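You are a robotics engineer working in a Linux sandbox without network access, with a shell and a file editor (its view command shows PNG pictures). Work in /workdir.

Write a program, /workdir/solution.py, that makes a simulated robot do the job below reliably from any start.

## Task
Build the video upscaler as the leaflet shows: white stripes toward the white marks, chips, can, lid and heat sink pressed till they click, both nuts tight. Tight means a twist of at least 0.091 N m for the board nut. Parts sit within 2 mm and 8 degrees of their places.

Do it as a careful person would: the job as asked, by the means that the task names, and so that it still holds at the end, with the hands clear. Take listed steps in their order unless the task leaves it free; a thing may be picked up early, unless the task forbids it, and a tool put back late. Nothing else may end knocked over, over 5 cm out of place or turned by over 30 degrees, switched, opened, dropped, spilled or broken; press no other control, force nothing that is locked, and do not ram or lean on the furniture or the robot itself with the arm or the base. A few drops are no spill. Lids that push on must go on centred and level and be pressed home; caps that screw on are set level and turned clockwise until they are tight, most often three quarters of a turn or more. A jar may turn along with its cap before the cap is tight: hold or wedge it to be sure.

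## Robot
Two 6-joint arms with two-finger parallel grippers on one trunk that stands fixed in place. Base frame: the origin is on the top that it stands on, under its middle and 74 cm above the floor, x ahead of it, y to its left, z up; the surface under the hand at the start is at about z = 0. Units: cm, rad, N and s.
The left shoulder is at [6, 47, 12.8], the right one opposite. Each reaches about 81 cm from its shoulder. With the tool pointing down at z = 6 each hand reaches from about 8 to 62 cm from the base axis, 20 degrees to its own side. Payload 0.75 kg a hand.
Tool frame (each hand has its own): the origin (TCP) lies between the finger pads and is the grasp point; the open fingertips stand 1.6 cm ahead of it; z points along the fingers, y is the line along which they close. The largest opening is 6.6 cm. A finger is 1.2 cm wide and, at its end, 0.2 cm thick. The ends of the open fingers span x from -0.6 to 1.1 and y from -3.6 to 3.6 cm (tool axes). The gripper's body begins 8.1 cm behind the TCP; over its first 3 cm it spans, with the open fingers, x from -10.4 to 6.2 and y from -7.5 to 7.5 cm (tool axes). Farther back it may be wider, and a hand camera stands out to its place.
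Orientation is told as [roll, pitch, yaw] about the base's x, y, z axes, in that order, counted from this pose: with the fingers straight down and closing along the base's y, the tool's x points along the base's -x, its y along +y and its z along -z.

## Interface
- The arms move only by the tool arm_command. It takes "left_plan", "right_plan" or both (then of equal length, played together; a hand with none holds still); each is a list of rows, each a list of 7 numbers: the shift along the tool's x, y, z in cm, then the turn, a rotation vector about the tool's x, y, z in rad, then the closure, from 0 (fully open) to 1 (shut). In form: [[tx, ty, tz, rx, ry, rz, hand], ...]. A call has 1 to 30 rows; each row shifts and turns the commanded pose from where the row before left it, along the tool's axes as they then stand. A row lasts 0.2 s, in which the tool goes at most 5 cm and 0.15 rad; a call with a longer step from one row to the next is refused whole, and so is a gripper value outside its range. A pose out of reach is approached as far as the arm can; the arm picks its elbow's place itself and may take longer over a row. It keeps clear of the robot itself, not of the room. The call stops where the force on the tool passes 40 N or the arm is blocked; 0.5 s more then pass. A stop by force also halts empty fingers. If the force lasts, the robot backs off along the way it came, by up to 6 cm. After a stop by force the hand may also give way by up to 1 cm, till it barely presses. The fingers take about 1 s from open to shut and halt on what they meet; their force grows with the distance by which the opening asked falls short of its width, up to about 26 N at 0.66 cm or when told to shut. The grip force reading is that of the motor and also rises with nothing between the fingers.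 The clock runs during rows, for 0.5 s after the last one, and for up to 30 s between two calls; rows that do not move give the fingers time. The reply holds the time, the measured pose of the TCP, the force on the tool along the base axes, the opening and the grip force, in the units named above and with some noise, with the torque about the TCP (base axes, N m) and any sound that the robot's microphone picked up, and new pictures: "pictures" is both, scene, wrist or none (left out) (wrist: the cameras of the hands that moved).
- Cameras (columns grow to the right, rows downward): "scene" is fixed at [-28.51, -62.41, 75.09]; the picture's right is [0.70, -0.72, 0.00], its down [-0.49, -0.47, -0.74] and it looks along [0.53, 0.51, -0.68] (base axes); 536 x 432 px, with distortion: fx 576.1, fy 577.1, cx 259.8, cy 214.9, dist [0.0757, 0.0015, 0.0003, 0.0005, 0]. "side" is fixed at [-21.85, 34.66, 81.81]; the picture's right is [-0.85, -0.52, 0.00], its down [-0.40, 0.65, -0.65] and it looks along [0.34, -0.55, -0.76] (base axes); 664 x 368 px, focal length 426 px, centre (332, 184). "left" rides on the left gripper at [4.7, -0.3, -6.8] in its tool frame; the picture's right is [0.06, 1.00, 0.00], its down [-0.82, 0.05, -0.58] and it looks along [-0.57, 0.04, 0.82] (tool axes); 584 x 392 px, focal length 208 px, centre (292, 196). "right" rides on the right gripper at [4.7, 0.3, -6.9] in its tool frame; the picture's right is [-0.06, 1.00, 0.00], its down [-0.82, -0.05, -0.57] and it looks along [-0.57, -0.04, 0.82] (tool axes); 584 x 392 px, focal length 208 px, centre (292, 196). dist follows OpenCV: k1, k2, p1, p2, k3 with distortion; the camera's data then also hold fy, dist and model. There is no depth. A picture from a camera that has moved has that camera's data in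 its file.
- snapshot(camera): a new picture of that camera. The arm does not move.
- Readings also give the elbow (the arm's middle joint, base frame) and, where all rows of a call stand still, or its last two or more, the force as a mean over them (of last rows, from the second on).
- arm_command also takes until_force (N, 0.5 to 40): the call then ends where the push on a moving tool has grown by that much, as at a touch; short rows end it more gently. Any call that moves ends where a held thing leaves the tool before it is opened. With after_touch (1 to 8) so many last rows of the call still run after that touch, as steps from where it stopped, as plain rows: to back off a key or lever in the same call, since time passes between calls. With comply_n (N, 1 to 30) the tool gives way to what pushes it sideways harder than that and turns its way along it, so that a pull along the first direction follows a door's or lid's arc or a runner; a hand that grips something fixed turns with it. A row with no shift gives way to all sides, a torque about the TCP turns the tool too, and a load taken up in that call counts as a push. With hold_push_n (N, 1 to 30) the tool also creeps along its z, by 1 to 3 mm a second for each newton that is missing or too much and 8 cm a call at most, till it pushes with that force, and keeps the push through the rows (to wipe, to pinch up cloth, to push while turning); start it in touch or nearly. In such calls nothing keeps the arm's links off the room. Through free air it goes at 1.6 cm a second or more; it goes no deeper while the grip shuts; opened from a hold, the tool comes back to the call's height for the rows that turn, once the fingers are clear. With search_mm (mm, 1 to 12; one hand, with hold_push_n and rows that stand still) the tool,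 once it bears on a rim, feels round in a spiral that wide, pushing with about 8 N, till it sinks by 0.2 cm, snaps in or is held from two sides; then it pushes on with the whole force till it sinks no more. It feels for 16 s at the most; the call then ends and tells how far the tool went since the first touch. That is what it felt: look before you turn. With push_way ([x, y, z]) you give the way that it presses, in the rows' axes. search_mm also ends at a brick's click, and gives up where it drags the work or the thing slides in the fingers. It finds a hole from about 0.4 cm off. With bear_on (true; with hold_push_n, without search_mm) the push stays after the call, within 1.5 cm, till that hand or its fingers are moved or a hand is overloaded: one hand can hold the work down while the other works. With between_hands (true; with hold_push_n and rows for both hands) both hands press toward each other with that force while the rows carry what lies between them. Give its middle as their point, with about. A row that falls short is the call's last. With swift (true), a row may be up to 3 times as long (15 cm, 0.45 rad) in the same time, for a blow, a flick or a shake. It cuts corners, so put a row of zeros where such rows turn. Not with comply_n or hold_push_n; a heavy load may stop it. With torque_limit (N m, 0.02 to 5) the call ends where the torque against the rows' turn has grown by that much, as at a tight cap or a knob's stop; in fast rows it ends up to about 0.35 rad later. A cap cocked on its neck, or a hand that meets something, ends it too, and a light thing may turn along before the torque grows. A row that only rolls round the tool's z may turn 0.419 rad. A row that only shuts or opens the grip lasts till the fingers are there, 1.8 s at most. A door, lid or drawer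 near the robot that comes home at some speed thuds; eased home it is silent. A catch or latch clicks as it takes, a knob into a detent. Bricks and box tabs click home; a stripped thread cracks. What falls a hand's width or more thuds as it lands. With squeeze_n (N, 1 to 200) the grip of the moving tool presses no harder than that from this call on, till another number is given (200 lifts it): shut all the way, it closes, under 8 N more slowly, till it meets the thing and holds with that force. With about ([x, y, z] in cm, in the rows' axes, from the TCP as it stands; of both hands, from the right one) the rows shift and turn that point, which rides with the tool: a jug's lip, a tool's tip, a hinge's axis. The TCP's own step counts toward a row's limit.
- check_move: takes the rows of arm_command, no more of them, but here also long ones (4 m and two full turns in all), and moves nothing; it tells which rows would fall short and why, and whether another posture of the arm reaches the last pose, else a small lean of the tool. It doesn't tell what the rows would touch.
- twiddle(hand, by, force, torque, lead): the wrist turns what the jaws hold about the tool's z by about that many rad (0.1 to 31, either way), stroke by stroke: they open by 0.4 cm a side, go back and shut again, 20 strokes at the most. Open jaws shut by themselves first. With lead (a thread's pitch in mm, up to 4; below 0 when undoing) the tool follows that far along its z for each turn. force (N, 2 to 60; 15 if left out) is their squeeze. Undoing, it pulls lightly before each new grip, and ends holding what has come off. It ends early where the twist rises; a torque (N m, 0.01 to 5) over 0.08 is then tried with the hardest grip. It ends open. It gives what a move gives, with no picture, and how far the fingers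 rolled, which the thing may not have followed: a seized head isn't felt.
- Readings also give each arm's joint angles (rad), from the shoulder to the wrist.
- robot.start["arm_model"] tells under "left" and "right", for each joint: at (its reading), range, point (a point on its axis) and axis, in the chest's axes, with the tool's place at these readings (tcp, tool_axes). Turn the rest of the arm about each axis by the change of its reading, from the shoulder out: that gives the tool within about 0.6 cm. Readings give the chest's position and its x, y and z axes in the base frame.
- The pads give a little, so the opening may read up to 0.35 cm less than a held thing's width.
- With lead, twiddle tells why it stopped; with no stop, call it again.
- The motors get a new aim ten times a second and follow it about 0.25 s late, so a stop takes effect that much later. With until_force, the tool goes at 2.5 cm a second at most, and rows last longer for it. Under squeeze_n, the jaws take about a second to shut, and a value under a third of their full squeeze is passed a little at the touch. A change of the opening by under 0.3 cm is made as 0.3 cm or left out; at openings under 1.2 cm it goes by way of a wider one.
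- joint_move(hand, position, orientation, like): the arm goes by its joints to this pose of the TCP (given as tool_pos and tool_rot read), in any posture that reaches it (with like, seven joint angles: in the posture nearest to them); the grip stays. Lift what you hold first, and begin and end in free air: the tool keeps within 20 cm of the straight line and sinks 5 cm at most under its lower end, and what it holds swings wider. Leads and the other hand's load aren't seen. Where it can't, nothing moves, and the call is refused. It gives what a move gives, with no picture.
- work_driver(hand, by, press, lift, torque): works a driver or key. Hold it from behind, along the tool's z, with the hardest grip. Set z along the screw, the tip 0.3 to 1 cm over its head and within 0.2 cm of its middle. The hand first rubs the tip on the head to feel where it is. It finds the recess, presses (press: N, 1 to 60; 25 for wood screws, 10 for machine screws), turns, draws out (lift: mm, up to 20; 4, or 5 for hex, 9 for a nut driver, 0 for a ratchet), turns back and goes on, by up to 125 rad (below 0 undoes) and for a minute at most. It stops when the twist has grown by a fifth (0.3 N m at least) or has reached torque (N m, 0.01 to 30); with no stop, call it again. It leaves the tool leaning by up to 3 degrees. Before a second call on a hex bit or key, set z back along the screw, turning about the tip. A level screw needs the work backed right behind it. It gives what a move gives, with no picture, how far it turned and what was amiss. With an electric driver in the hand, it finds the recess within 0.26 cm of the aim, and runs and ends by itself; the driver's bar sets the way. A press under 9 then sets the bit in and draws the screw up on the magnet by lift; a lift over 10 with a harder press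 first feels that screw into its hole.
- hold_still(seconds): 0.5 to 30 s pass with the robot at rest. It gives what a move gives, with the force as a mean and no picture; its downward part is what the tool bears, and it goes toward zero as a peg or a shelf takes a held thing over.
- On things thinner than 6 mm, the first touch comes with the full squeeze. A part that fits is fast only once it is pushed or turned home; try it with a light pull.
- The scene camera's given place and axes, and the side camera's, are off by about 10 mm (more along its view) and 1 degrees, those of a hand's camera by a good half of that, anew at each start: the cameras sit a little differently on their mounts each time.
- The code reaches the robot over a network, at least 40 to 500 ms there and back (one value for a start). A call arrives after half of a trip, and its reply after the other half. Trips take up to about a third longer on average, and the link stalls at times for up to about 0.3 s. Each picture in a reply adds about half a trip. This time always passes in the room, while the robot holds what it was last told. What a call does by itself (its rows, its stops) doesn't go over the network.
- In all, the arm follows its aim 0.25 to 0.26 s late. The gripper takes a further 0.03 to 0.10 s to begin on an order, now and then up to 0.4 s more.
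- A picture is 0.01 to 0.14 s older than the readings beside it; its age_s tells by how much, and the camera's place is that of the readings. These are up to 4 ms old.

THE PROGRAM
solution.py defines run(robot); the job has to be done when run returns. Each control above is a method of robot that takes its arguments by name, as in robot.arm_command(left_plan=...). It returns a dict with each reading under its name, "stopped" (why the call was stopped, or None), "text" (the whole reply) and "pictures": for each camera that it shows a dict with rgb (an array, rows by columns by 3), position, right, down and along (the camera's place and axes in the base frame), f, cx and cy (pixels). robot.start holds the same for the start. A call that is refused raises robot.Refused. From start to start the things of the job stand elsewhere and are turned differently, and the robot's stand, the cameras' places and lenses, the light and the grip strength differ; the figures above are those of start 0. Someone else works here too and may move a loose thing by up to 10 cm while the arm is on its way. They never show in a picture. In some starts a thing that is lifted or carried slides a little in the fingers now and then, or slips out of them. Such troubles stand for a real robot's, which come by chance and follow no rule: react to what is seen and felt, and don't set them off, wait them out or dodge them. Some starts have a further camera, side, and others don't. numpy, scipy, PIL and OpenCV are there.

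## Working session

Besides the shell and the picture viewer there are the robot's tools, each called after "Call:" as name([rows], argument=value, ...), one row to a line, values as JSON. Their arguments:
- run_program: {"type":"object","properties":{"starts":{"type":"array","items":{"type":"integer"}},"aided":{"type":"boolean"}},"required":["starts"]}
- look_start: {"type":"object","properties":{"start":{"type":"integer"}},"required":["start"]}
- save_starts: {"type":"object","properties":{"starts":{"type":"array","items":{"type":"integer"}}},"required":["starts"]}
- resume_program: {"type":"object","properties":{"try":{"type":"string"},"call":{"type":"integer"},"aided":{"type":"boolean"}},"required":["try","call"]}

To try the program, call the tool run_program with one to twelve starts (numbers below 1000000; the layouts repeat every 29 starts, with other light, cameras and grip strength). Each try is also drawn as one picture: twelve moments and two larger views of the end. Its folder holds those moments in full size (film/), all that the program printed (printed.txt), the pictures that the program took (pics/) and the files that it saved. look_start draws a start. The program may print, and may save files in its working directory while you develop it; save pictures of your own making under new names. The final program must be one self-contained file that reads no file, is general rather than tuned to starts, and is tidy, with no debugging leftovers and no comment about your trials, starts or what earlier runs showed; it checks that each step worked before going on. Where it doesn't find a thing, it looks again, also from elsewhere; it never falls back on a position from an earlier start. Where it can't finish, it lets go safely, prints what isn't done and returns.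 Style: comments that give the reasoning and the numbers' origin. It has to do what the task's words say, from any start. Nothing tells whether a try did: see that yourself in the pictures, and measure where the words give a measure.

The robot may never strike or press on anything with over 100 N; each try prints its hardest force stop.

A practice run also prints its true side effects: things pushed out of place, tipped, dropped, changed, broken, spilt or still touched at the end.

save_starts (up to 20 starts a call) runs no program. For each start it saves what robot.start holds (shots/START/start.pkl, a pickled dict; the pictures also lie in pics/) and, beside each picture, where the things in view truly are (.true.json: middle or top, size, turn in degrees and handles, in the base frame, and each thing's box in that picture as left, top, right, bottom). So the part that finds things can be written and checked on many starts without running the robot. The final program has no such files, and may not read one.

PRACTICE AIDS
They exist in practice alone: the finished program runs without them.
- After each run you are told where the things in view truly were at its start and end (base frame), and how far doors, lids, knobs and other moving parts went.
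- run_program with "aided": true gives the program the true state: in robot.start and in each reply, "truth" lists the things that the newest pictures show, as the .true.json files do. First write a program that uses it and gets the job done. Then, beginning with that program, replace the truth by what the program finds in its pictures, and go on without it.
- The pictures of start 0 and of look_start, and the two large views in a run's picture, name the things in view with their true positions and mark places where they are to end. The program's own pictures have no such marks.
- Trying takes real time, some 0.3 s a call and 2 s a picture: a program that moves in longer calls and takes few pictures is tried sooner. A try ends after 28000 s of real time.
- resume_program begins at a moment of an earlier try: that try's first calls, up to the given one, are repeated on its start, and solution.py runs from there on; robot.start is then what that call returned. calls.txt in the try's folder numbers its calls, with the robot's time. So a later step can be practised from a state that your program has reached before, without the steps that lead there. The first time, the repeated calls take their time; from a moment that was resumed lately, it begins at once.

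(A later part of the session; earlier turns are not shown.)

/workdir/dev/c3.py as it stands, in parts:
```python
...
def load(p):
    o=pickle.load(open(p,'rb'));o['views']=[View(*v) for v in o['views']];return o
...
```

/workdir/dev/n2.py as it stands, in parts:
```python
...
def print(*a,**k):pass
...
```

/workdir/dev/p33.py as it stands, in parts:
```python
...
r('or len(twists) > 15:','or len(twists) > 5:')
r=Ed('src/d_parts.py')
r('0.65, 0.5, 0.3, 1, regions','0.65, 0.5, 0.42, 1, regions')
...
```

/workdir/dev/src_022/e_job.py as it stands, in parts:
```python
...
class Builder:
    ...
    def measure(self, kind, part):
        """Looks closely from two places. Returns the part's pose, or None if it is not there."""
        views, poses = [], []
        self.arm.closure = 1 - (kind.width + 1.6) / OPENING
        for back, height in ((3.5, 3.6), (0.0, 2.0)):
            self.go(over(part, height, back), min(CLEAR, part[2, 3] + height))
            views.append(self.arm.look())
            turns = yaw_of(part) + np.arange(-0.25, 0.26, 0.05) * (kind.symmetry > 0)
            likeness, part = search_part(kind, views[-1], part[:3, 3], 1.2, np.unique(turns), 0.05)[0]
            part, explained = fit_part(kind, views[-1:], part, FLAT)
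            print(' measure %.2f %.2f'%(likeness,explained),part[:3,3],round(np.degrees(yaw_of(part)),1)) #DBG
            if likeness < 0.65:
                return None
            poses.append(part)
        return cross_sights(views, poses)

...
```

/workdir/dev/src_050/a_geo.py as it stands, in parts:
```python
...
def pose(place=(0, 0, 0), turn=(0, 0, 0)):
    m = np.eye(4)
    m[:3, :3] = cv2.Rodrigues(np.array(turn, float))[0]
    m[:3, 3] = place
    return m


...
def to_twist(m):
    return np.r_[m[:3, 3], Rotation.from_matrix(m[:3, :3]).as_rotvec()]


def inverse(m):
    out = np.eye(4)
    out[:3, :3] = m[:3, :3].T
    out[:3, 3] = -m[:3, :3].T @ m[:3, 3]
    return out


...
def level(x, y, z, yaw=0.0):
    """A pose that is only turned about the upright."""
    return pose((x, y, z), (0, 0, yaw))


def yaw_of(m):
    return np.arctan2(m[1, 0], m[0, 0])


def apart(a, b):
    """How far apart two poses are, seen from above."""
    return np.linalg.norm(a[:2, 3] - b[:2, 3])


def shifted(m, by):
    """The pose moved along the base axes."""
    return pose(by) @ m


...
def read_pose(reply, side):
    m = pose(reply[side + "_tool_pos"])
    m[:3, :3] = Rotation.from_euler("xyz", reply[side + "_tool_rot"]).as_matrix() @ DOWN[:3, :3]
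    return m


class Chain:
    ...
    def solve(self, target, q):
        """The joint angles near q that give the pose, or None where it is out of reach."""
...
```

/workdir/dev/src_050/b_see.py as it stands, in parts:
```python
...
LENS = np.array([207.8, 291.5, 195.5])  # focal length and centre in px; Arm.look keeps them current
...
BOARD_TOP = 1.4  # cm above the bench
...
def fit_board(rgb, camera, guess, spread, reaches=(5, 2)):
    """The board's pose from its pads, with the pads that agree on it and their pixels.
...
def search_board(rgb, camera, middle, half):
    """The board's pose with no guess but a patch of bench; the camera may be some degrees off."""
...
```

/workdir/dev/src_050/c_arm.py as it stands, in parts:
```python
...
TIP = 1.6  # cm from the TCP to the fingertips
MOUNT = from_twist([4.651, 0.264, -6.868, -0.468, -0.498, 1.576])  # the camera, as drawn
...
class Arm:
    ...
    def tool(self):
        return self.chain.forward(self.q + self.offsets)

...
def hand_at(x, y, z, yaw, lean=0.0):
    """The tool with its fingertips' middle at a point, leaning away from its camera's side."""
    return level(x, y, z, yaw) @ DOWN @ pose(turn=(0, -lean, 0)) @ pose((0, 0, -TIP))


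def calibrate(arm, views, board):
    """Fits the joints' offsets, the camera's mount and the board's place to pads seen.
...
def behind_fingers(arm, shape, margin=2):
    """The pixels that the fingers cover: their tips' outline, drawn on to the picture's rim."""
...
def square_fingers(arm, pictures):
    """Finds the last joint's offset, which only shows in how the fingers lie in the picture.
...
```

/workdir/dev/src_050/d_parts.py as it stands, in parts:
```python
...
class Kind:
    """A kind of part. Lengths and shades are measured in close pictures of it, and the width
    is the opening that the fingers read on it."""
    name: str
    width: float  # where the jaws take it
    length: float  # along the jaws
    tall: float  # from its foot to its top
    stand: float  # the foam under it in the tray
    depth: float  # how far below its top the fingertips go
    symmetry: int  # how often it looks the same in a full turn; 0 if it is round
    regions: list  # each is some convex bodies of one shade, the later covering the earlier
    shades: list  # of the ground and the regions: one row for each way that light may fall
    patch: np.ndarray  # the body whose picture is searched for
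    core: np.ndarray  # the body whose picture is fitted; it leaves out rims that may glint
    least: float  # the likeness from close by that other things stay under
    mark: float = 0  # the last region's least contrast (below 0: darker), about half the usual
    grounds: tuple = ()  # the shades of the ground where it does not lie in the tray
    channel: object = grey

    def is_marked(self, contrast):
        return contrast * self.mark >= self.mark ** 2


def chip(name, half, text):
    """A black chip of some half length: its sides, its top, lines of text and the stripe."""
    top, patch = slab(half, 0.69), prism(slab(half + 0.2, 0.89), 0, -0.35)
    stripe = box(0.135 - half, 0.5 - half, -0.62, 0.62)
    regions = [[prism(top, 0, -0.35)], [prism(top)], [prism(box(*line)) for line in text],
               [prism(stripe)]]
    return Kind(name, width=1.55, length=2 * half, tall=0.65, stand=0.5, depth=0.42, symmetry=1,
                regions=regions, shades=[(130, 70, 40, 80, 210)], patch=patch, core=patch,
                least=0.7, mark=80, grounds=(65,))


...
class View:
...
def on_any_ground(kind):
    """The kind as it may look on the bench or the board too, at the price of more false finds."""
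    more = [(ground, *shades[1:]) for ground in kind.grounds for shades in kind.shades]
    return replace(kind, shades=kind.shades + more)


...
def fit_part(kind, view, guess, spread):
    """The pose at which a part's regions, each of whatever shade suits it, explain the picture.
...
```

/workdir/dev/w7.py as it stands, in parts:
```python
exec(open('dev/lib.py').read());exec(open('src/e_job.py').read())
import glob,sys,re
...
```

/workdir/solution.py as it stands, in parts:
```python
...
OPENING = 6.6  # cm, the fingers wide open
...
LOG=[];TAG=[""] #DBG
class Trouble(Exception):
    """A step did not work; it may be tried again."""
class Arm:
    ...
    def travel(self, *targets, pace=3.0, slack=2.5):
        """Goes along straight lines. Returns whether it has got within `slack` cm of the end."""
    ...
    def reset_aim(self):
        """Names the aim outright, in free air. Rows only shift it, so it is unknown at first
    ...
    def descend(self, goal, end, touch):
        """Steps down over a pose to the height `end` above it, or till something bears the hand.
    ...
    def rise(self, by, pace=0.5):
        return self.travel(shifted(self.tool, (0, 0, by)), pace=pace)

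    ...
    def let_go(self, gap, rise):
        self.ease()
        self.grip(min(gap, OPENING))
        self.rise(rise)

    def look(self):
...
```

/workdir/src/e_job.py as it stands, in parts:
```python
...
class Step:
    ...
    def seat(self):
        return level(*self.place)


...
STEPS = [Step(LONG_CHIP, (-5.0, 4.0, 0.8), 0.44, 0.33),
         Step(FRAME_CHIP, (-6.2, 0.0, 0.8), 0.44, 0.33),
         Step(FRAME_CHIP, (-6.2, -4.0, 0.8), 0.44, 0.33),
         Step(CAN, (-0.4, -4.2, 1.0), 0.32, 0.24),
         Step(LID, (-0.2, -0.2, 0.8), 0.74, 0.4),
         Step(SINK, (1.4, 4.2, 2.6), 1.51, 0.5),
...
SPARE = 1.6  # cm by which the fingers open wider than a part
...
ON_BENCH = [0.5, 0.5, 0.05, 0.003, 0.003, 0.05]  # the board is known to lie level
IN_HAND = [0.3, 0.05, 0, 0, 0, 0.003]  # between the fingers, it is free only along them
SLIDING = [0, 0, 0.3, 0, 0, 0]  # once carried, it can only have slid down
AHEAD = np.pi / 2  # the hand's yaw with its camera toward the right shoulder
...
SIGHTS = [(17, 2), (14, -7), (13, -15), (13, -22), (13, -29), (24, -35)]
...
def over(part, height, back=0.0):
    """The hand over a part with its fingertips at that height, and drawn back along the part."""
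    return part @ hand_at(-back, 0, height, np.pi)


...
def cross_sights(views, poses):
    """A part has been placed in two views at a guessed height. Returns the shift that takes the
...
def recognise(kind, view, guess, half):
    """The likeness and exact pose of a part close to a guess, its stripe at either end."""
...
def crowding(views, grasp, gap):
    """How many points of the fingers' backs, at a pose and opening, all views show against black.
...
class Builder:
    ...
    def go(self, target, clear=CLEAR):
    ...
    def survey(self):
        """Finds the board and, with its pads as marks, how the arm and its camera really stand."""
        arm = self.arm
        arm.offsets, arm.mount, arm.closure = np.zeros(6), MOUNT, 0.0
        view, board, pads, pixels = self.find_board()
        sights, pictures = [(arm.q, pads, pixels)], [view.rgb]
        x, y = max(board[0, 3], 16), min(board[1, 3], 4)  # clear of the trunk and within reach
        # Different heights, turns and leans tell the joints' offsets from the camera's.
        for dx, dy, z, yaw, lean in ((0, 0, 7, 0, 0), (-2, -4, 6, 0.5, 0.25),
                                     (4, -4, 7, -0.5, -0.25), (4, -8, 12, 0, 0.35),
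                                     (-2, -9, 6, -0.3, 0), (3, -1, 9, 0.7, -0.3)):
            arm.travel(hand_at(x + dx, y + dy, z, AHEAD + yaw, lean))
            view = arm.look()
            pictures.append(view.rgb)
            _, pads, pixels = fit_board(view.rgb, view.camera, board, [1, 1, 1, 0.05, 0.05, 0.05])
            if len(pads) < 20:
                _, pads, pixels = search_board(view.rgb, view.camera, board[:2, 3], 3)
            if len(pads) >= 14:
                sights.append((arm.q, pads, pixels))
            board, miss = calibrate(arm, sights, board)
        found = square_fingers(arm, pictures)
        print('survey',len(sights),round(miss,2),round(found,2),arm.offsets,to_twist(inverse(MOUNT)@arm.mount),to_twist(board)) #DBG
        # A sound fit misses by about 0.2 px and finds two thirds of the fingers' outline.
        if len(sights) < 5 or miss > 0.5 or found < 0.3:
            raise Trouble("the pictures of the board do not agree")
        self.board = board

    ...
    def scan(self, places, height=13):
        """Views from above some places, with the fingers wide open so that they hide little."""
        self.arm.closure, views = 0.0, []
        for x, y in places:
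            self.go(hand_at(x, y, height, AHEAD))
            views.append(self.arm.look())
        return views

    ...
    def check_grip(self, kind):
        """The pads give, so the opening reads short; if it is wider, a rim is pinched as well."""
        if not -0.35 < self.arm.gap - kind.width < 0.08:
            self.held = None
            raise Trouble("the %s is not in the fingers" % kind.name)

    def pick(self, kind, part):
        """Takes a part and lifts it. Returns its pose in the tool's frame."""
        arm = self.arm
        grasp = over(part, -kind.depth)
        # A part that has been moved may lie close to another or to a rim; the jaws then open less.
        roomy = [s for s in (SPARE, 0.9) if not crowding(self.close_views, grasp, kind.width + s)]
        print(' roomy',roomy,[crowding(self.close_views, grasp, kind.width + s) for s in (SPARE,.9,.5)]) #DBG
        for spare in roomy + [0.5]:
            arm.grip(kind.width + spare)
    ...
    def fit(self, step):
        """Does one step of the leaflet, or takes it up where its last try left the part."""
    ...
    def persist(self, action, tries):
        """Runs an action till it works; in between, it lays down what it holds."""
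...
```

```bash
cd /workdir; cat > dev/rp.py <<'E'
# replay of a final run's pictures
import sys,json,pickle,glob,os
import numpy as np
from PIL import Image
src=''.join(open(f).read() for f in sorted(glob.glob('src/[a-e]_*.py')))
exec(src)
np.set_printoptions(precision=3,suppress=True,linewidth=200)
class R: Refused=KeyError
def campose(j):
    m=np.eye(4);m[:3,:3]=Rotation.from_matrix(np.array([j['right'],j['down'],j['along']]).T).as_matrix();m[:3,3]=j['position'];return m
class Rep:
    def __init__(s,run,start):
        s.run=run;r=R();r.start=pickle.load(open(f'shots/{start}/start.pkl','rb'))
        s.b=Builder(r);s.arm=s.b.arm
        s.m0=inverse(read_pose(r.start,'right'))@campose(json.load(open(f'runs/{run}/pics/000_right.json')))
        s.ns=sorted(int(os.path.basename(f).split('_')[0]) for f in glob.glob(f'runs/{run}/pics/*_right.png'))[1:]
        s.q={};q=np.array([.5,.3,1,0,1.8,-1.])
        q=s.arm.chain.solve(hand_at(18,-25,18,AHEAD),s.arm.q)
        for n in s.ns:
            j=json.load(open(f'runs/{run}/pics/{n:03d}_right.json'))
            q=s.arm.chain.solve(campose(j)@inverse(s.m0),q);s.q[n]=q
        LENS[:]=j['f'],j['cx']-.5,j['cy']-.5
    def view(s,n,gap):
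        s.arm.q=s.q[n];s.arm.gap=gap
        rgb=np.array(Image.open(f'runs/{s.run}/pics/{n:03d}_right.png').convert('RGB'))
        return View(rgb,s.arm.camera,behind_fingers(s.arm,rgb.shape))
    def survey(s):
        arm=s.arm;v=s.view(s.ns[0],6.61)
        board,pads,pixels=search_board(v.rgb,v.camera,(17,1),12)
        sights,pictures=[(arm.q,pads,pixels)],[v.rgb]
        for n in s.ns[1:7]:
            v=s.view(n,6.61);pictures.append(v.rgb)
            _,pads,pixels=fit_board(v.rgb,v.camera,board,[1,1,1,.05,.05,.05])
            if len(pads)<20:_,pads,pixels=search_board(v.rgb,v.camera,board[:2,3],3)
            if len(pads)>=14:sights.append((arm.q,pads,pixels))
            board,miss=calibrate(arm,sights,board)
        print('survey',len(sights),miss,square_fingers(arm,pictures),arm.offsets,to_twist(inverse(MOUNT)@arm.mount))
        s.b.board=board
    def board(s,v):
        B=s.b.board;flat=level(*B[:2,3],BOARD_TOP,yaw_of(B))
        B,pads,_=fit_board(v.rgb,v.camera,flat,ON_BENCH)
        if len(pads)<7:
            B,pads,_=search_board(v.rgb,v.camera,flat[:2,3],8);B,pads,_=fit_board(v.rgb,v.camera,level(*B[:2,3],BOARD_TOP,yaw_of(B)),ON_BENCH)
        s.b.board=B;return B,len(pads)
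    def chip(s,step,ns,guess,hovers,feels):
        kind=step.kind;part=guess;views=[];poses=[]
        for n in ns[:2]:
            views.append(s.view(n,kind.width+SPARE));l,part=recognise(kind,views[-1],part,1.8);poses.append(part)
        shift=cross_sights(views,poses);print('shift',shift)
        l,part=recognise(kind,views[-1],shifted(part,shift/2),.3)
        v=s.view(ns[2],1.49);arm=s.arm
        middle=inverse(part)@arm.tool@inverse(over(np.eye(4),0))
        now,_=fit_part(kind,v,part@level(0,middle[1,3],0,yaw_of(middle)),IN_HAND)
        grip=inverse(arm.tool)@now
        print('closing',to_twist(inverse(part)@now),'held',to_twist(inverse(part)@over(part,-kind.depth)@grip),fit_part.ex)
        print(' free',to_twist(inverse(now)@fit_part(kind,v,now,[.3,.3,.3,0,.2,.003])[0]),fit_part.ex)
        for n in hovers:
            v=s.view(n,1.49);B,k=s.board(v)
            P=fit_part(kind,v,arm.tool@grip,SLIDING)[0];print(n,k,to_twist(B),'slid',to_twist(inverse(arm.tool@grip)@P)[2],fit_part.ex);grip=inverse(arm.tool)@P
            print('   free',to_twist(inverse(P)@fit_part(kind,v,P,[.3,.3,.3,0,.2,.003])[0]),fit_part.ex)
        for n in feels:
            v=s.view(n,kind.width+SPARE);B,k=s.board(v);g=B@step.seat@level(0,0,.14)
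            l,P=recognise(on_any_ground(kind),v,g,1.0);print(n,k,'seat',l,to_twist(inverse(g)@P))
            print('   free',to_twist(inverse(g)@fit_part(kind,v,P,[.3,.3,.3,0.1,.2,.1])[0]),fit_part.ex)
if __name__=='__main__':
    r=Rep('050_start276',276);r.survey();r.board(r.view(61,6.6))
    r.chip(STEPS[1],(156,158,173),level(12.2,-15.7,1.55,np.radians(-94)),[177],[197])
    r.chip(STEPS[2],(237,239,255),level(7.6,-15.4,1.55,np.radians(-94)),[259,273],[302])
    print('=========')
    r=Rep('048_start264',264);r.survey();r.board(r.view(64,6.6))
    t=json.load(open('shots/264/pics/000_scene.true.json'));t=t if isinstance(t,list) else t.get('things',t)
    fs=[u for u in t if u['name'].startswith('frame')];print([(u['centre'],u['yaw']) for u in fs])
    for ns,h,f in (((163,165,181),[185],[206]),((246,248,265),[269,285,309,336,364,393],[]),((456,458,473),[477],[494])):
        r.view(ns[1],3);tip=r.arm.tool@pose((0,0,TIP))
        r.chip(STEPS[1 if ns[0]<200 else 2],ns,level(*tip[:2,3],1.55,np.radians(fs[0]['yaw'])),h,f)
E
python3 dev/rp.py
```

```text
fingers [ 0.11   0.041  0.026 -0.001 -0.     0.014]
survey 7 0.14389665953620723 0.7605633802816901 [-0.     0.002  0.    -0.007  0.016  0.039] [ 0.62  -0.267 -0.224 -0.003  0.003  0.005]
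 recog 0.92 203 0.87 [ 12.153 -15.756   1.55 ] -94.4
 recog 0.91 179 0.90 [ 12.154 -15.762   1.55 ] -94.2
shift [ 0.002  0.008 -0.018]
 recog 0.91 179 0.90 [ 12.155 -15.757   1.541] -94.2
closing [-0.051  0.031  0.     0.     0.     0.006] held [ 0.017 -0.032  0.115  0.001  0.007 -0.   ] 0.9141647689110379
 free [ 0.025 -0.006  0.042  0.    -0.005 -0.   ] 0.9161585379041663
177 19 [16.292  0.284  1.411  0.    -0.    -1.589] slid 0.0024840069909175533 0.790780429450629
   free [-0.048  0.023 -0.076 -0.     0.01   0.   ] 0.80075603989712
 recog 0.71 162 0.71 [16.457  6.471  2.358] -91.0
197 24 seat 0.7146138 [ 0.011  0.024 -0.    -0.001 -0.001  0.001]
   free [ 0.132  0.004  0.242  0.005 -0.027 -0.   ] 0.7143547597106192
 recog 0.90 202 0.87 [  7.577 -15.414   1.55 ] -94.7
 recog 0.91 172 0.90 [  7.574 -15.391   1.55 ] -94.4
shift [-0.01  -0.031  0.072]
 recog 0.91 171 0.90 [  7.569 -15.41    1.586] -94.3
closing [ 0.022  0.057  0.     0.     0.    -0.005] held [-0.001 -0.033  0.328  0.002  0.008 -0.001] 0.9208216147854613
 free [-0.012  0.001 -0.009  0.    -0.007 -0.001] 0.9204406605501416
259 20 [16.27   0.285  1.437  0.001  0.001 -1.59 ] slid -0.0033886543077490394 0.8242031396903616
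   free [-0.065  0.021 -0.085 -0.     0.001 -0.   ] 0.8308077763004754
273 20 [16.304  0.278  1.441  0.     0.001 -1.59 ] slid 0.0003747585641393769 0.8329307490412239
   free [-0.068  0.022 -0.086 -0.    -0.002 -0.   ] 0.8379871984249774
 recog 0.75 176 0.74 [12.491  6.856  2.357] -91.7
302 21 seat 0.7463393 [-0.298  0.052  0.    -0.001  0.001 -0.009]
   free [-0.081  0.023  0.29   0.01   0.058 -0.005] 0.7527469185039344
=========
fingers [-0.074 -0.082  0.074  0.     0.     0.03 ]
survey 7 0.15633572418052402 0.7253521126760564 [ 0.     0.004 -0.002  0.     0.019  0.064] [-0.612  0.216 -0.416 -0.002 -0.015  0.   ]
[([17.0, -19.3, 1.2], -89.0), ([12.4, -19.4, 1.2], -89.0)]
 recog 0.93 197 0.89 [ 16.659 -19.383   1.55 ] -89.2
 recog 0.93 167 0.93 [ 16.64  -19.393   1.55 ] -88.6
shift [-0.001  0.014 -0.032]
 recog 0.94 167 0.93 [ 16.639 -19.385   1.534] -88.6
closing [-0.016 -0.004  0.     0.     0.     0.001] held [-0.15   0.101  0.013  0.    -0.001 -0.   ] 0.9412486951168252
 free [ 0.022  0.004  0.044 -0.    -0.011 -0.   ] 0.9413569861314172
185 19 [18.069  0.286  1.445 -0.     0.002 -1.54 ] slid -0.0012973521069765681 0.778800451684697
   free [ 0.057  0.023  0.1   -0.    -0.015  0.   ] 0.7762922477538635
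 recog 0.76 136 0.81 [17.92   6.505  2.39 ] -88.1
206 23 seat 0.7610048 [-0.021  0.03  -0.     0.    -0.001  0.004]
   free [ 0.102  0.035  0.223 -0.015  0.008  0.007] 0.8046257095127908
 recog 0.92 188 0.88 [ 12.068 -19.47    1.55 ] -89.3
 recog 0.92 158 0.92 [ 12.054 -19.479   1.55 ] -88.6
shift [-0.001  0.013 -0.031]
 recog 0.93 158 0.92 [ 12.054 -19.47    1.534] -88.7
closing [-0.02  -0.063  0.     0.     0.    -0.011] held [-0.218  0.109  0.248  0.001  0.004 -0.002] 0.9400246936218772
 free [ 0.011  0.002  0.013  0.     0.003 -0.001] 0.9406356928623344
269 24 [18.074  0.307  1.433 -0.001  0.002 -1.541] slid -0.002104640662243362 0.8304146229218183
   free [ 0.058  0.02   0.077 -0.     0.001 -0.   ] 0.8311114571054852
285 24 [18.079  0.305  1.421 -0.001  0.002 -1.541] slid -0.0004607523522208723 0.8366820507039608
   free [ 0.064  0.022  0.102  0.    -0.012  0.   ] 0.8399338611733775
309 25 [18.076  0.281  1.411 -0.     0.002 -1.541] slid -0.00039336327616723565 0.8309169767931341
   free [ 0.04   0.02   0.087  0.    -0.026 -0.   ] 0.8363902541723627
336 25 [18.078  0.305  1.446 -0.001  0.002 -1.541] slid 0.0009035633896177231 0.8391442883743416
   free [ 0.081  0.021  0.115  0.    -0.004 -0.   ] 0.8395355927871561
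364 24 [18.068  0.311  1.447 -0.001  0.002 -1.541] slid 0.0006110126001610539 0.831457154431657
   free [ 0.06   0.02   0.093  0.    -0.009 -0.   ] 0.8307128146341438
393 25 [18.072  0.311  1.432 -0.     0.001 -1.541] slid -0.0014927274272835689 0.8288497769258899
   free [ 0.083  0.023  0.123  0.    -0.009  0.   ] 0.8280512332096188
 recog 0.92 195 0.87 [ 12.134 -19.426   1.55 ] -88.6
 recog 0.92 155 0.91 [ 12.112 -19.419   1.55 ] -88.4
shift [ 0.001 -0.013  0.033]
 recog 0.93 154 0.91 [ 12.112 -19.427   1.566] -88.4
closing [-0.002 -0.015  0.     0.     0.    -0.006] held [ 0.007  0.102 -0.028 -0.002  0.     0.001] 0.9294031977413326
 free [ 0.032  0.005  0.065 -0.    -0.015  0.   ] 0.9301476115220884
477 23 [18.061  0.303  1.434 -0.     0.002 -1.541] slid -0.00225785409087198 0.7859569794094049
   free [ 0.091  0.023  0.114 -0.     0.013  0.   ] 0.7885060782006623
 recog 0.74 134 0.76 [13.946  6.339  2.378] -88.1
494 22 seat 0.7387374 [ 0.027  0.038  0.     0.002 -0.001  0.004]
   free [ 0.126  0.041  0.164 -0.013  0.015  0.007] 0.7628177178028093
```

```bash
cd /workdir; cat > dev/depth.py <<'E'
import glob,re,numpy as np,collections
rows=collections.defaultdict(list)
for f in sorted(glob.glob('runs/0[3-5]*/dbg.txt')):
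    L=open(f).read().split('\n');kind=None
    for i,l in enumerate(L):
        if l.startswith('=='):kind=l.split()[1]
        if l.startswith(' pick z'):
            held=[float(x) for x in re.search(r'held \[(.*?)\]',l).group(1).split()]
            d=[x for x in L[max(0,i-3):i] if x.startswith('  down')]
            if not d: continue
            hs=[int(x) for x in re.findall(r' (-?\d+)\|',d[-1])]
            n=0;ends=[]
            for m in L[i+1:]:
                if m.startswith(('==',' pick','Trouble','  feel','  creep','  strokes')):break
                if m.startswith('  in hand'):n+=1;want=True
                if m.startswith('  down') and n>len(ends):ends.append(int(re.findall(r' (-?\d+)\|',m)[-1]))
            rows[kind].append((held[2],hs[-1]/100,hs[-3:],n,ends,f[5:17]))
for k,r in rows.items():
    r.sort(key=lambda x:-x[0]);z=np.array([x[0] for x in r]);dz=np.array([x[0]+x[1] for x in r])
    print(k,len(r),'held pct',np.percentile(z,[0,5,50,90,95,100]).round(2),'drop at closing',np.percentile(dz,[0,5,50,95,100]).round(2),'retries',sum(x[3]>1 for x in r))
    if k in('long','frame','clock','shield'):
        for x in r[:12]:print('   ',x)
        print('   retries:',[(x[0],x[4]) for x in r if x[3]>1])
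E
python3 dev/depth.py
```

```text
long 87 held pct [-0.04 -0.01  0.08  0.16  0.17  0.3 ] drop at closing [-0.    0.01  0.06  0.16  0.21] retries 1
    (0.3, -0.11, [12, 8, -11], 1, [], '047_start253')
    (0.22, -0.14, [17, 6, -14], 1, [32], '034_start172')
    (0.19, 0.02, [37, 17, 2], 1, [17], '032_start129')
    (0.185, -0.1, [16, 6, -10], 1, [32], '035_start146')
    (0.173, -0.09, [11, 7, -9], 1, [], '030_start100')
    (0.173, -0.06, [11, 10, -6], 1, [], '047_start257')
    (0.171, -0.09, [10, 5, -9], 1, [20], '032_start134')
    (0.171, -0.05, [18, 12, -5], 1, [24], '035_start150')
    (0.167, -0.01, [24, 16, -1], 1, [16], '032_start100')
    (0.16, 0.01, [23, 12, 1], 1, [17], '035_start157')
    (0.159, -0.01, [28, 15, -1], 1, [22], '033_start137')
    (0.159, -0.11, [18, 10, -11], 1, [18], '041_start218')
   retries: [(0.145, [34, 32])]
frame 184 held pct [-0.04 -0.01  0.08  0.17  0.2   0.25] drop at closing [-0.    0.01  0.05  0.13  0.22] retries 5
    (0.252, -0.13, [22, 7, -13], 1, [], '030_start100')
    (0.242, -0.13, [20, 5, -13], 1, [26], '032_start129')
    (0.239, -0.07, [15, 10, -7], 1, [], '030_start118')
    (0.229, -0.1, [14, 6, -10], 4, [39, 37, 35, 32], '041_start219')
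    (0.226, -0.11, [14, 7, -11], 1, [32], '041_start223')
    (0.22, -0.11, [15, 7, -11], 1, [23], '030_start100')
    (0.209, -0.09, [16, 8, -9], 0, [], '030_start118')
    (0.201, -0.17, [17, 7, -17], 1, [28], '034_start160')
    (0.198, -0.09, [20, 5, -9], 1, [27], '034_start154')
    (0.198, -0.09, [13, 8, -9], 6, [41, 40, 40, 41, 43, 38], '041_start216')
    (0.191, -0.08, [15, 12, -8], 1, [22], '032_start132')
    (0.188, -0.1, [21, 10, -10], 1, [], '047_start255')
   retries: [(0.229, [39, 37, 35, 32]), (0.198, [41, 40, 40, 41, 43, 38]), (0.073, [35, 19]), (0.072, [37, 38]), (0.021, [36, 14])]
clock 82 held pct [-0.04  0.    0.08  0.18  0.22  0.29] drop at closing [-0.01  0.01  0.05  0.13  0.17] retries 0
    (0.291, -0.17, [21, 6, -17], 1, [18], '032_start134')
    (0.252, -0.12, [25, 7, -12], 1, [17], '041_start220')
    (0.246, -0.14, [19, 7, -14], 1, [15], '033_start144')
    (0.231, -0.12, [21, 5, -12], 0, [], '047_start256')
    (0.225, -0.11, [18, 8, -11], 1, [30], '032_start121')
    (0.224, -0.1, [18, 7, -10], 1, [24], '039_start156')
    (0.21, -0.04, [23, 6, -4], 1, [8], '041_start224')
    (0.184, -0.07, [16, 6, -7], 1, [12], '051_start276')
    (0.182, -0.04, [21, 8, -4], 1, [14], '039_start160')
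    (0.178, -0.14, [12, 5, -14], 1, [5], '047_start256')
    (0.163, -0.02, [25, 13, -2], 1, [6], '041_start215')
    (0.157, -0.11, [21, 10, -11], 1, [16], '030_start100')
   retries: []
shield 85 held pct [-0.06 -0.    0.08  0.16  0.18  0.21] drop at closing [-0.01  0.01  0.06  0.12  0.15] retries 3
    (0.207, -0.14, [16, 9, -14], 1, [], '033_start137')
    (0.203, -0.15, [15, 6, -15], 1, [16], '035_start148')
    (0.188, -0.05, [16, 6, -5], 1, [14], '032_start117')
    (0.184, -0.11, [12, 8, -11], 1, [], '032_start134')
    (0.183, -0.06, [22, 9, -6], 1, [9], '030_start105')
    (0.175, -0.06, [28, 8, -6], 1, [], '032_start128')
    (0.174, -0.06, [18, 6, -6], 1, [38], '041_start220')
    (0.173, -0.06, [13, 6, -6], 1, [23], '049_start271')
    (0.165, -0.08, [13, 5, -8], 1, [36], '041_start207')
    (0.161, -0.06, [18, 7, -6], 1, [29], '043_start249')
    (0.158, -0.04, [22, 10, -4], 1, [7], '032_start128')
    (0.158, -0.12, [17, 6, -12], 1, [18], '033_start134')
   retries: [(0.105, [68, 37]), (0.063, [67, 32]), (0.054, [58, 67, 15])]
heat 84 held pct [-0.02 -0.01  0.08  0.16  0.19  0.25] drop at closing [0.01 0.01 0.06 0.12 0.17] retries 7
output 82 held pct [-0.02 -0.01  0.06  0.14  0.15  0.24] drop at closing [-0.01  0.01  0.05  0.1   0.17] retries 6
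board 159 held pct [-0.02  0.02  0.09  0.17  0.19  0.25] drop at closing [0.   0.02 0.07 0.13 0.16] retries 1
```

```bash
cd /workdir; python3 - <<'E'
p='src/e_job.py';s=open(p).read()
old=s[s.index('    def pick(self, kind, part):'):s.index('        view = arm.look()\n        # The fingers have centred')]
new='''    def straddle(self, kind, grasp):
        """Lowers the open fingers round a part. Returns how much wider than it they stand."""
        arm = self.arm
        # A part that has been moved may lie close to another or to a rim; the jaws then open less.
        roomy = [s for s in (SPARE, 0.9) if not crowding(self.close_views, grasp, kind.width + s)]
        print(' roomy',roomy,[crowding(self.close_views, grasp, kind.width + s) for s in (SPARE,.9,.5)]) #DBG
        for spare in roomy + [0.5]:
            arm.grip(kind.width + spare)
            arm.travel(shifted(grasp, (0, 0, kind.depth + 1)), pace=1)
            if arm.descend(grasp, 0, kind.depth + 0.15) < 0.2:  # else a fingertip has landed
                return spare
            arm.rise(0.8)
        raise Trouble("the fingers do not get round the %s" % kind.name)

    def pick(self, kind, part):
        """Takes a part and lifts it. Returns its pose in the tool's frame."""
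        arm = self.arm
        grasp = over(part, -kind.depth)
        # The hand sinks in jerks. Where it has gone too far, it lets go and aims higher.
        for higher in (0, 0.06, 0.12):
            spare = self.straddle(kind, shifted(grasp, (0, 0, higher)))
            arm.grip(0)
            self.check_grip(kind)
            if grasp[2, 3] - arm.tool[2, 3] < kind.leeway:
                break
            print(' REGRIP',round(grasp[2, 3] - arm.tool[2, 3],2)) #DBG
            arm.let_go(kind.width + spare, kind.depth + 1.5)
        else:
            raise Trouble("the fingers take the %s too low" % kind.name)
'''
open(p,'w').write(s.replace(old,new))
p='src/d_parts.py';s=open(p).read()
old='''    channel: object = grey

'''
new='''    channel: object = grey
    leeway: float = 0.35  # how far past that depth the fingertips may go and still clear the seat

'''
assert old in s;s=s.replace(old,new)
old='''                least=0.7, mark=80, grounds=(65,))'''
new='''                least=0.7, mark=80, grounds=(65,), leeway=0.16)'''
assert old in s;s=s.replace(old,new)
s=s.replace("how far past that depth the fingertips may go and still clear the seat","how far past `depth` the fingertips may go and still clear the seat")
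open(p,'w').write(s)
E
cat > dev/res276.py <<'E'

# ---- dev: takes up 050_start276 with the chip askew on its socket
def run(robot):
    import pickle
    np.set_printoptions(precision=3,suppress=True,linewidth=200)
    b=Builder(robot);arm=b.arm
    def truth():
        arm.look();print('TRUTH',[(u['name'][:6],u['centre'],u['yaw'],u['tilt']) for u in arm.reply.get('truth',[]) if u['name'][:4] in('fram','upsc')])
    try:
        arm.grip(OPENING);truth();arm.rise(3);arm.reset_aim();b.go(hand_at(18,-20,14,AHEAD));b.persist(b.survey,3)
        b.done=STEPS[:2];b.slid[:2]=2.7,-4;b.homes=[0.03,0.05];b.scans=b.scan(SIGHTS)
        step=STEPS[2];TAG[0]=step.kind.name;print('==',TAG[0]);b.taken,b.seated=level(7.6,-15.4,1.55,-1.64),True
        b.grasp=over(b.taken,-0.42)
        b.persist(lambda:b.fit(step),8);b.done.append(step)
        b.go(hand_at(15,2,13,AHEAD));arm.grip(OPENING);truth()
    except Exception:
        import traceback;print(traceback.format_exc())
    pickle.dump((LOG,b.board,None,arm.offsets,arm.mount),open('log.pkl','wb'))
    print('END',arm.reply['time_s'])
E
sh mk.sh dev/quiet.py dev/res276.py; python3 -c "import ast;ast.parse(open('solution.py').read())"
```

```text
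(no output)
```

Call:
resume_program(try="050_start276", call=263, aided=true)

```text
start 276: the program ran to its end; ended at 812 s after 337 calls; force stops 1, the hardest at 40 N; side effects: none; picture: runs/053_start276/film.png
truly, at the start (base frame, cm): upscaler board middle [13.9, 4.3, 1.7], turned -94.0 degrees; output board middle [7.2, -27.6, 1.1], turned -94.0 degrees; long scaler chip middle [17.0, -17.1, 1.2], turned -94.0 degrees; frame store chip middle [12.5, -15.7, 1.2], turned -94.0 degrees; frame store chip middle [7.9, -15.4, 1.2], turned -94.0 degrees; clock can middle [3.5, -14.9, 1.3], turned -94.0 degrees; shield lid middle [3.9, -20.9, 0.8], turned -94.0 degrees; heat sink middle [9.5, -21.3, 1.5], turned -94.0 degrees; board nut middle [16.7, -24.1, 1.0], turned -94.0 degrees; board nut middle [16.3, -29.2, 1.0], turned -94.0 degrees; chip tray middle [10.0, -21.6, 0.7], turned -94.0 degrees
truly, at the end (base frame, cm): upscaler board middle [16.6, 0.4, 1.7], turned -91.0 degrees; output board middle [7.2, -27.6, 1.1], turned -94.0 degrees; long scaler chip middle [20.7, 5.3, 1.9], turned -91.0 degrees; frame store chip middle [16.7, 6.6, 1.9], turned -91.0 degrees; frame store chip middle [12.7, 7.0, 2.1], turned -91.0 degrees; clock can middle [3.5, -14.9, 1.3], turned -94.0 degrees; shield lid middle [3.9, -20.9, 0.8], turned -94.0 degrees; heat sink middle [9.5, -21.3, 1.5], turned -94.0 degrees; board nut middle [16.7, -24.1, 1.0], turned -94.0 degrees; board nut middle [16.3, -29.2, 1.0], turned -94.0 degrees; leaflet middle [35.8, 4.5, 13.3], turned -93.0 degrees; chip tray middle [10.0, -21.6, 0.7], turned -94.0 degrees
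```

```bash
cd /workdir; ls runs | tail -4; cut -c1-330 runs/053_start276/dbg.txt | head -70
```

```text
050_start283
050_start284
051_start276
053_start276
TRUTH [('upscal', [16.6, 0.3, 1.7], -91.0, 0), ('frame ', [16.7, 6.5, 1.9], -91.0, 0), ('frame ', [12.8, 6.8, 2.1], -91.0, 5)]
  SHORT [12.4   6.84  9.2 ] [-0.1   -0.32  -1.12  -0.026  0.002 -0.001]
  reset [0.    0.01  0.04  0.002 0.    0.   ] None
find_board 53 [17.01   0.934  1.483  0.014  0.014 -1.551]
fingers [-0.062  0.007  0.056 -0.001  0.     0.014]
survey 7 0.14 0.73 [ 0.    -0.002  0.006 -0.006  0.01   0.036] [ 0.566 -0.095 -0.072  0.003  0.006  0.005] [16.345  0.297  1.4   -0.    -0.    -1.587]
== frame store chip
  board 23 [-0.053  0.033 -0.004 -0.003  0.001  0.001]
  down 13  (-5 2 130|0) (-3 13 131|2) (-2 17 130|1) (5 4 98|0) (5 9 96|2) (3 5 82|2) (-2 -2 62|2) (-2 0 58|1) (0 3 50|2) (-1 7 48|2) (-4 -1 25|2) (-3 -1 24|4) (-3 0 22|8) (-3 0 22|10) [-1.  2.  0.]
  feel 0.18
  press 8) (-1 -2 18|21) (-2 -2 18|26) (-2 -2 18|28) (-2 -2 18|32) (-2 -2 18|31) (-2 -2 18|32) (-2 -2 18|38) 0.18 [-0.69 -9.15 38.36] 0
Trouble: the frame store chip does not click
  TRUTH 452.6 [('upscal', [16.6, 0.3, 1.7], -91.0, 0), ('frame ', [16.7, 6.5, 1.9], -91.0, 0), ('frame ', [12.7, 6.9, 2.1], -90.0, 7)]
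  reset [-0.     0.03   0.029  0.002  0.     0.   ] None
  board 25 [ 0.014 -0.011  0.016 -0.003  0.    -0.002]
  down 16  (-3 4 149|1) (5 -1 131|0) (1 -8 130|-0) (1 -8 130|0) (10 4 122|1) (-2 5 109|1) (-5 7 107|2) (-6 3 96|1) (-6 -8 65|2) (-6 -8 62|-1) (-6 -8 62|0) (10 0 52|1) (7 4 42|0) (9 9 31|2) (8 9 19|4) (8 9 17|10) (8 9 17|10) [-11.   4.   3.]
  feel 0.13
  press 7|8) (8 7 17|11) (8 7 17|15) (8 8 17|17) (8 7 17|22) (8 7 17|24) (7 8 17|26) (7 8 17|25) (7 8 16|34) 0.16 [ 0.77  0.69 34.11] 0
Trouble: the frame store chip does not click
  TRUTH 504.5 [('upscal', [16.6, 0.3, 1.7], -91.0, 0), ('frame ', [16.7, 6.5, 1.9], -91.0, 0), ('frame ', [12.7, 6.9, 2.1], -90.0, 7)]
  reset [ 0.    0.    0.04 -0.   -0.   -0.  ] None
  board 24 [-0.013  0.013  0.008 -0.003  0.001  0.001]
  down 11  (-15 6 129|-0) (0 33 129|2) (15 11 91|2) (6 6 83|1) (2 0 55|1) (1 4 52|1) (1 -5 33|1) (2 1 32|1) (0 -2 19|0) (0 -2 16|4) (0 -2 14|7) (0 -2 14|9) [-4.  2.  4.]
  feel 0.1
  press -2 14|14) (0 -2 14|16) (0 -2 14|20) (0 -2 14|24) (0 -2 13|25) (0 -2 13|27) (0 -1 13|26) (0 -1 13|34) 0.13 [-0.53 -5.3  34.03] 0
Trouble: the frame store chip does not click
  TRUTH 553.5 [('upscal', [16.6, 0.3, 1.7], -91.0, 0), ('frame ', [16.7, 6.5, 1.9], -91.0, 0), ('frame ', [12.7, 6.9, 2.1], -90.0, 7)]
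  reset [ 0.01   0.05   0.05   0.001  0.    -0.   ] None
  board 25 [ 0.012 -0.004  0.013 -0.002  0.001 -0.001]
  down 14  (-3 8 129|0) (2 9 122|0) (2 9 119|1) (1 15 107|-0) (7 2 83|-2) (2 2 82|1) (1 8 79|2) (-1 7 67|2) (-3 -2 42|1) (-2 -3 40|1) (-1 -2 22|1) (-1 -1 18|3) (-1 -1 17|5) (0 0 16|12) (0 0 16|13) [5. 1. 1.]
  feel 0.12
   EXTRA 596.0 None stopped in row 4 (right hand): the force on the tool passed its limit at 40 N (the readings are from after the stop); the commanded pose is now the measured one
  press |14) (0 0 16|15) (0 0 16|17) (0 0 16|19) (0 0 16|21) (0 0 16|28) (0 1 16|28) (0 1 16|31) (0 1 16|30) 0.19 [-1.18 -6.48 39.17] 0
  SHORT [12.524  6.609  6.512] [-0.043 -0.349 -1.22  -0.026  0.004 -0.002]
Trouble: the frame store chip does not click
  TRUTH 601.2 [('upscal', [16.6, 0.3, 1.7], -91.0, 0), ('frame ', [16.7, 6.5, 1.9], -91.0, 0), ('frame ', [12.7, 7.0, 2.1], -90.0, 7)]
  SHORT [12.577  7.019 10.98 ] [-0.052 -0.121 -0.922 -0.024  0.004  0.001]
  reset [ 0.01  -0.     0.029  0.002 -0.001 -0.   ] None
  board 25 [-0.014  0.009 -0.013 -0.003  0.001  0.   ]
  down 14  (-8 4 132|0) (-3 9 126|0) (0 16 113|0) (2 17 104|2) (2 10 88|0) (3 9 86|1) (5 1 71|2) (3 -3 57|1) (4 3 50|1) (5 2 38|1) (4 3 29|2) (3 3 23|2) (3 3 20|6) (3 3 19|10) (3 3 19|12) [-6. -1. -5.]
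  feel 0.15
  press |11) (2 1 19|14) (2 1 19|17) (2 3 19|18) (2 3 19|24) (2 3 19|23) (1 3 18|28) (1 3 18|28) (1 4 18|37) 0.18 [ 0.19 -2.79 36.81] 0
Trouble: the frame store chip does not click
  TRUTH 651.5 [('upscal', [16.6, 0.3, 1.7], -91.0, 0), ('frame ', [16.7, 6.5, 1.9], -91.0, 0), ('frame ', [12.7, 7.0, 2.1], -90.0, 7)]
  reset [ 0.01  0.    0.03 -0.    0.   -0.  ] None
  board 25 [ 0.004  0.001 -0.007 -0.002  0.     0.001]
  down 14  (-2 2 169|0) (-1 32 169|2) (-1 21 160|1) (1 -7 135|-0) (1 -6 134|-0) (0 -8 112|1) (2 -6 103|1) (1 -2 88|0) (3 8 69|0) (1 13 45|1) (0 7 26|0) (1 6 19|8) (1 5 19|8) (1 5 19|9) (1 5 19|9) [-4.  0. -0.]
  feel 0.15
  press |14) (2 4 19|17) (1 4 19|18) (2 5 19|21) (1 5 19|27) (1 5 18|30) (1 5 18|28) (1 5 18|32) (1 5 18|37) 0.18 [-0.27 -4.52 36.88] 0
Trouble: the frame store chip does not click
  TRUTH 704.8 [('upscal', [16.6, 0.4, 1.7], -91.0, 0), ('frame ', [16.7, 6.5, 1.9], -91.0, 0), ('frame ', [12.7, 7.0, 2.1], -90.0, 7)]
  reset [ 0.     0.03   0.03   0.002 -0.002 -0.   ] None
  board 25 [ 0.002 -0.013 -0.011 -0.003  0.002 -0.001]
  down 13  (-7 2 150|-0) (-3 13 147|-0) (1 14 138|0) (3 15 124|-1) (7 11 101|1) (5 9 90|1) (5 -9 59|1) (0 -7 57|1) (0 -6 56|2) (0 -5 55|1) (1 10 54|0) (3 12 43|2) (-1 11 29|3) (0 7 19|9) [-3.  2. -3.]
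  feel 0.15
  press 3) (0 6 18|17) (0 7 18|19) (0 7 18|21) (0 7 18|23) (0 7 18|29) (0 7 18|27) (-1 7 18|33) (-1 7 18|34) 0.18 [-0.22 -5.17 33.79] 0
Trouble: the frame store chip does not click
  TRUTH 757.0 [('upscal', [16.6, 0.4, 1.7], -91.0, 0), ('frame ', [16.7, 6.6, 1.9], -91.0, 0), ('frame ', [12.7, 7.0, 2.1], -91.0, 7)]
  reset [ 0.03   0.03   0.119  0.002 -0.001 -0.   ] None
  board 26 [ 0.007  0.025  0.004 -0.001  0.001  0.   ]
  down 16  (-4 16 169|1) (-1 23 168|1) (4 23 151|1) (5 21 149|0) (-5 -8 133|-0) (-6 -10 133|0) (-1 -13 114|0) (-2 -8 85|1) (0 -9 76|0) (-1 -2 71|1) (-1 -3 51|1) (-1 6 49|1) (1 14 51|2) (2 17 41|1) (1 7 18|8) (1 7 17|10) (1 7 17|10) [ 3. -7.  3.]
  feel 0.13
  press |16) (1 6 16|17) (1 6 16|20) (1 6 16|21) (1 6 16|24) (1 6 16|27) (1 6 16|31) (1 7 16|30) (1 7 15|34) 0.15 [-1.31 -6.24 34.12] 0
Trouble: the frame store chip does not click
  TRUTH 812.0 [('upscal', [16.6, 0.4, 1.7], -91.0, 0), ('frame ', [16.7, 6.6, 1.9], -91.0, 0), ('frame ', [12.7, 7.0, 2.1], -91.0, 7)]
Traceback (most recent call last):
  File "solution.py", line 1649, in run
    b.persist(lambda:b.fit(step),8);b.done.append(step)
    ~~~~~~~~~^^^^^^^^^^^^^^^^^^^^^^
  File "solution.py", line 1596, in persist
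```

```bash
cd /workdir; cat > dev/seat.py <<'E'
import sys,glob,pickle,builtins,collections
from multiprocessing import Pool
exec(''.join(open(f).read() for f in sorted(glob.glob('src/[a-e]_*.py'))))
np.set_printoptions(precision=3,suppress=True,linewidth=200)
def print(*a,**k):pass
class A:pass
def one(f):
    out=[]
    try: L,B=pickle.load(open(f,'rb'))[:2]
    except Exception: return out
    import json
    j=json.load(open(f.replace('log.pkl','pics/000_right.json')));LENS[:]=j['f'],j['cx']-.5,j['cy']-.5
    for a,e in zip(L,L[1:]):
        ks=[s for s in STEPS[:6] if s.kind.name==e['tag']]
        if not ks or a['tag']!=e['tag'] or 'mount' not in e:continue
        k=ks[0].kind
        if not(abs(a['gap']-k.width+.1)<.25 and abs(e['gap']-k.width-SPARE)<.3 and apart(a['tool'],e['tool'])<1):continue
        arm=A();arm.gap=e['gap'];arm.mount=e['mount']
        v=View(e['rgb'],e['cam'],behind_fingers(arm,e['rgb'].shape))
        best=None
        for s in ks:
            g=e['tool']@inverse(over(s.seat,2.0));g=level(*g[:2,3],BOARD_TOP,yaw_of(g))
            b,pads,_=fit_board(v.rgb,v.camera,g,ON_BENCH)
            if best is None or len(pads)>best[0]:best=(len(pads),s,b)
        n,s,b=best
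        if n<10:continue
        g=b@s.seat@level(0,0,.14)
        l,P=recognise(on_any_ground(k),v,g,1.0)
        out.append((k.name,float(l),apart(P,g),float(g[:3,0]@P[:3,0]),to_twist(inverse(g)@P)[[0,1,5]],f[5:17],e['t']))
    return out
if __name__=='__main__':
    fs=sorted(glob.glob('runs/0[3-5]*/log.pkl'))
    with Pool(6) as p:R=sum(p.map(one,fs),[])
    for s in STEPS[:2]+STEPS[3:6]:
        r=sorted([x for x in R if x[0]==s.kind.name],key=lambda x:-x[2]);ok=[x for x in r if x[1]>s.kind.least-.15 and x[3]>0]
        builtins.print(s.kind.name,len(r),'seen',len(ok),'lik',np.percentile([x[1] for x in r],[0,10,50]),'apart',np.percentile([x[2] for x in ok] or [0],[50,90,100]))
        for x in ok[:5]:builtins.print('    %.2f %.2f'%x[1:3],*x[4:])
E
nproc; time OMP_NUM_THREADS=1 python3 dev/seat.py
```

```text
2multiprocessing.pool.RemoteTraceback: 
"""
Traceback (most recent call last):
  File "/workdir/dev/seat.py", line 12, in one
    j=json.load(open(f.replace('log.pkl','pics/000_right.json')));LENS[:]=j['f'],j['cx']-.5,j['cy']-.5
                ~~~~^^^^^^^^^^^^^^^^^^^^^^^^^^^^^^^^^^^^^^^^^^^^
FileNotFoundError: [Errno 2] No such file or directory: 'runs/053_start276/pics/000_right.json'
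"""

The above exception was the direct cause of the following exception:

Traceback (most recent call last):
  File "/workdir/dev/seat.py", line 33, in <module>
    with Pool(6) as p:R=sum(p.map(one,fs),[])
                            ~~~~~^^^^^^^^
FileNotFoundError: [Errno 2] No such file or directory: 'runs/053_start276/pics/000_right.json'

real	0m49.258s
user	1m28.409s
sys	0m5.750s
```

```bash
cd /workdir; sed -i "s#j=json.load(open(f.replace('log.pkl','pics/000_right.json')))#j=json.load(open(glob.glob(f.replace('log.pkl','pics/*_right.json'))[0]))#; s/Pool(6)/Pool(2)/" dev/seat.py; time OMP_NUM_THREADS=1 python3 dev/seat.py; grep -h '^  press' runs/0[3-5]*/dbg.txt | awk '{print $NF}' | sort | uniq -c; grep -l 'does not click' runs/0[3-5]*/dbg.txt runs/0[3-5]*/printed.txt
```

```text
long scaler chip 58 seen 58 lik [0.589 0.659 0.706] apart [0.034 0.046 0.053]
    0.73 0.05 [-0.011  0.052  0.006] 041_start222 126.8
    0.73 0.05 [0.011 0.051 0.002] 038_start160 174.6
    0.70 0.05 [-0.011  0.049  0.002] 041_start206 157.1
    0.71 0.05 [0.027 0.038 0.01 ] 035_start147 96.8
    0.72 0.05 [-0.02   0.042  0.003] 033_start144 151.3
frame store chip 122 seen 121 lik [0.    0.678 0.738] apart [0.039 0.061 0.551]
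    0.77 0.55 [-0.497  0.239 -0.01 ] 038_start156 470.5
    0.74 0.07 [ 0.02   0.066 -0.002] 035_start155 219.2
    0.81 0.07 [ 0.052  0.044 -0.005] 033_start139 264.3
    0.72 0.07 [0.031 0.06  0.008] 035_start156 260.4
    0.73 0.07 [ 0.029  0.06  -0.003] 035_start155 310.2
clock can 64 seen 62 lik [0.844 0.862 0.882] apart [0.041 0.055 0.206]
    0.88 0.21 [-0.093 -0.184 -0.02 ] 032_start121 480.4
    0.84 0.07 [ 0.065  0.01  -0.006] 034_start143 606.0
    0.90 0.06 [ 0.056  0.02  -0.012] 032_start121 657.5
    0.86 0.06 [ 0.057  0.003 -0.007] 039_start141 490.6
    0.90 0.06 [ 0.056  0.009 -0.006] 034_start160 541.0
shield lid 59 seen 59 lik [0.774 0.827 0.874] apart [0.029 0.042 0.047]
    0.91 0.05 [-0.045  0.011  0.008] 039_start137 452.3
    0.84 0.05 [-0.043  0.019 -0.002] 035_start149 533.1
    0.87 0.04 [-0.037 -0.026 -0.008] 039_start150 507.7
    0.88 0.04 [-0.036  0.026  0.   ] 035_start147 463.5
    0.87 0.04 [-0.032 -0.028 -0.004] 039_start157 515.6
heat sink 59 seen 59 lik [0.867 0.895 0.912] apart [0.03  0.042 0.068]
    0.92 0.07 [ 0.009  0.067 -0.   ] 041_start206 741.0
    0.91 0.06 [ 0.038  0.047 -0.008] 035_start155 594.3
    0.91 0.05 [-0.011  0.047 -0.007] 041_start221 972.5
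    0.96 0.05 [-0.014  0.046  0.018] 039_start161 601.2
    0.94 0.04 [ 0.022  0.038 -0.008] 039_start137 557.6
     11 0
    436 1
runs/053_start276/dbg.txt
runs/050_start276/printed.txt
real	0m43.136s
user	1m19.146s
sys	0m3.279s
```

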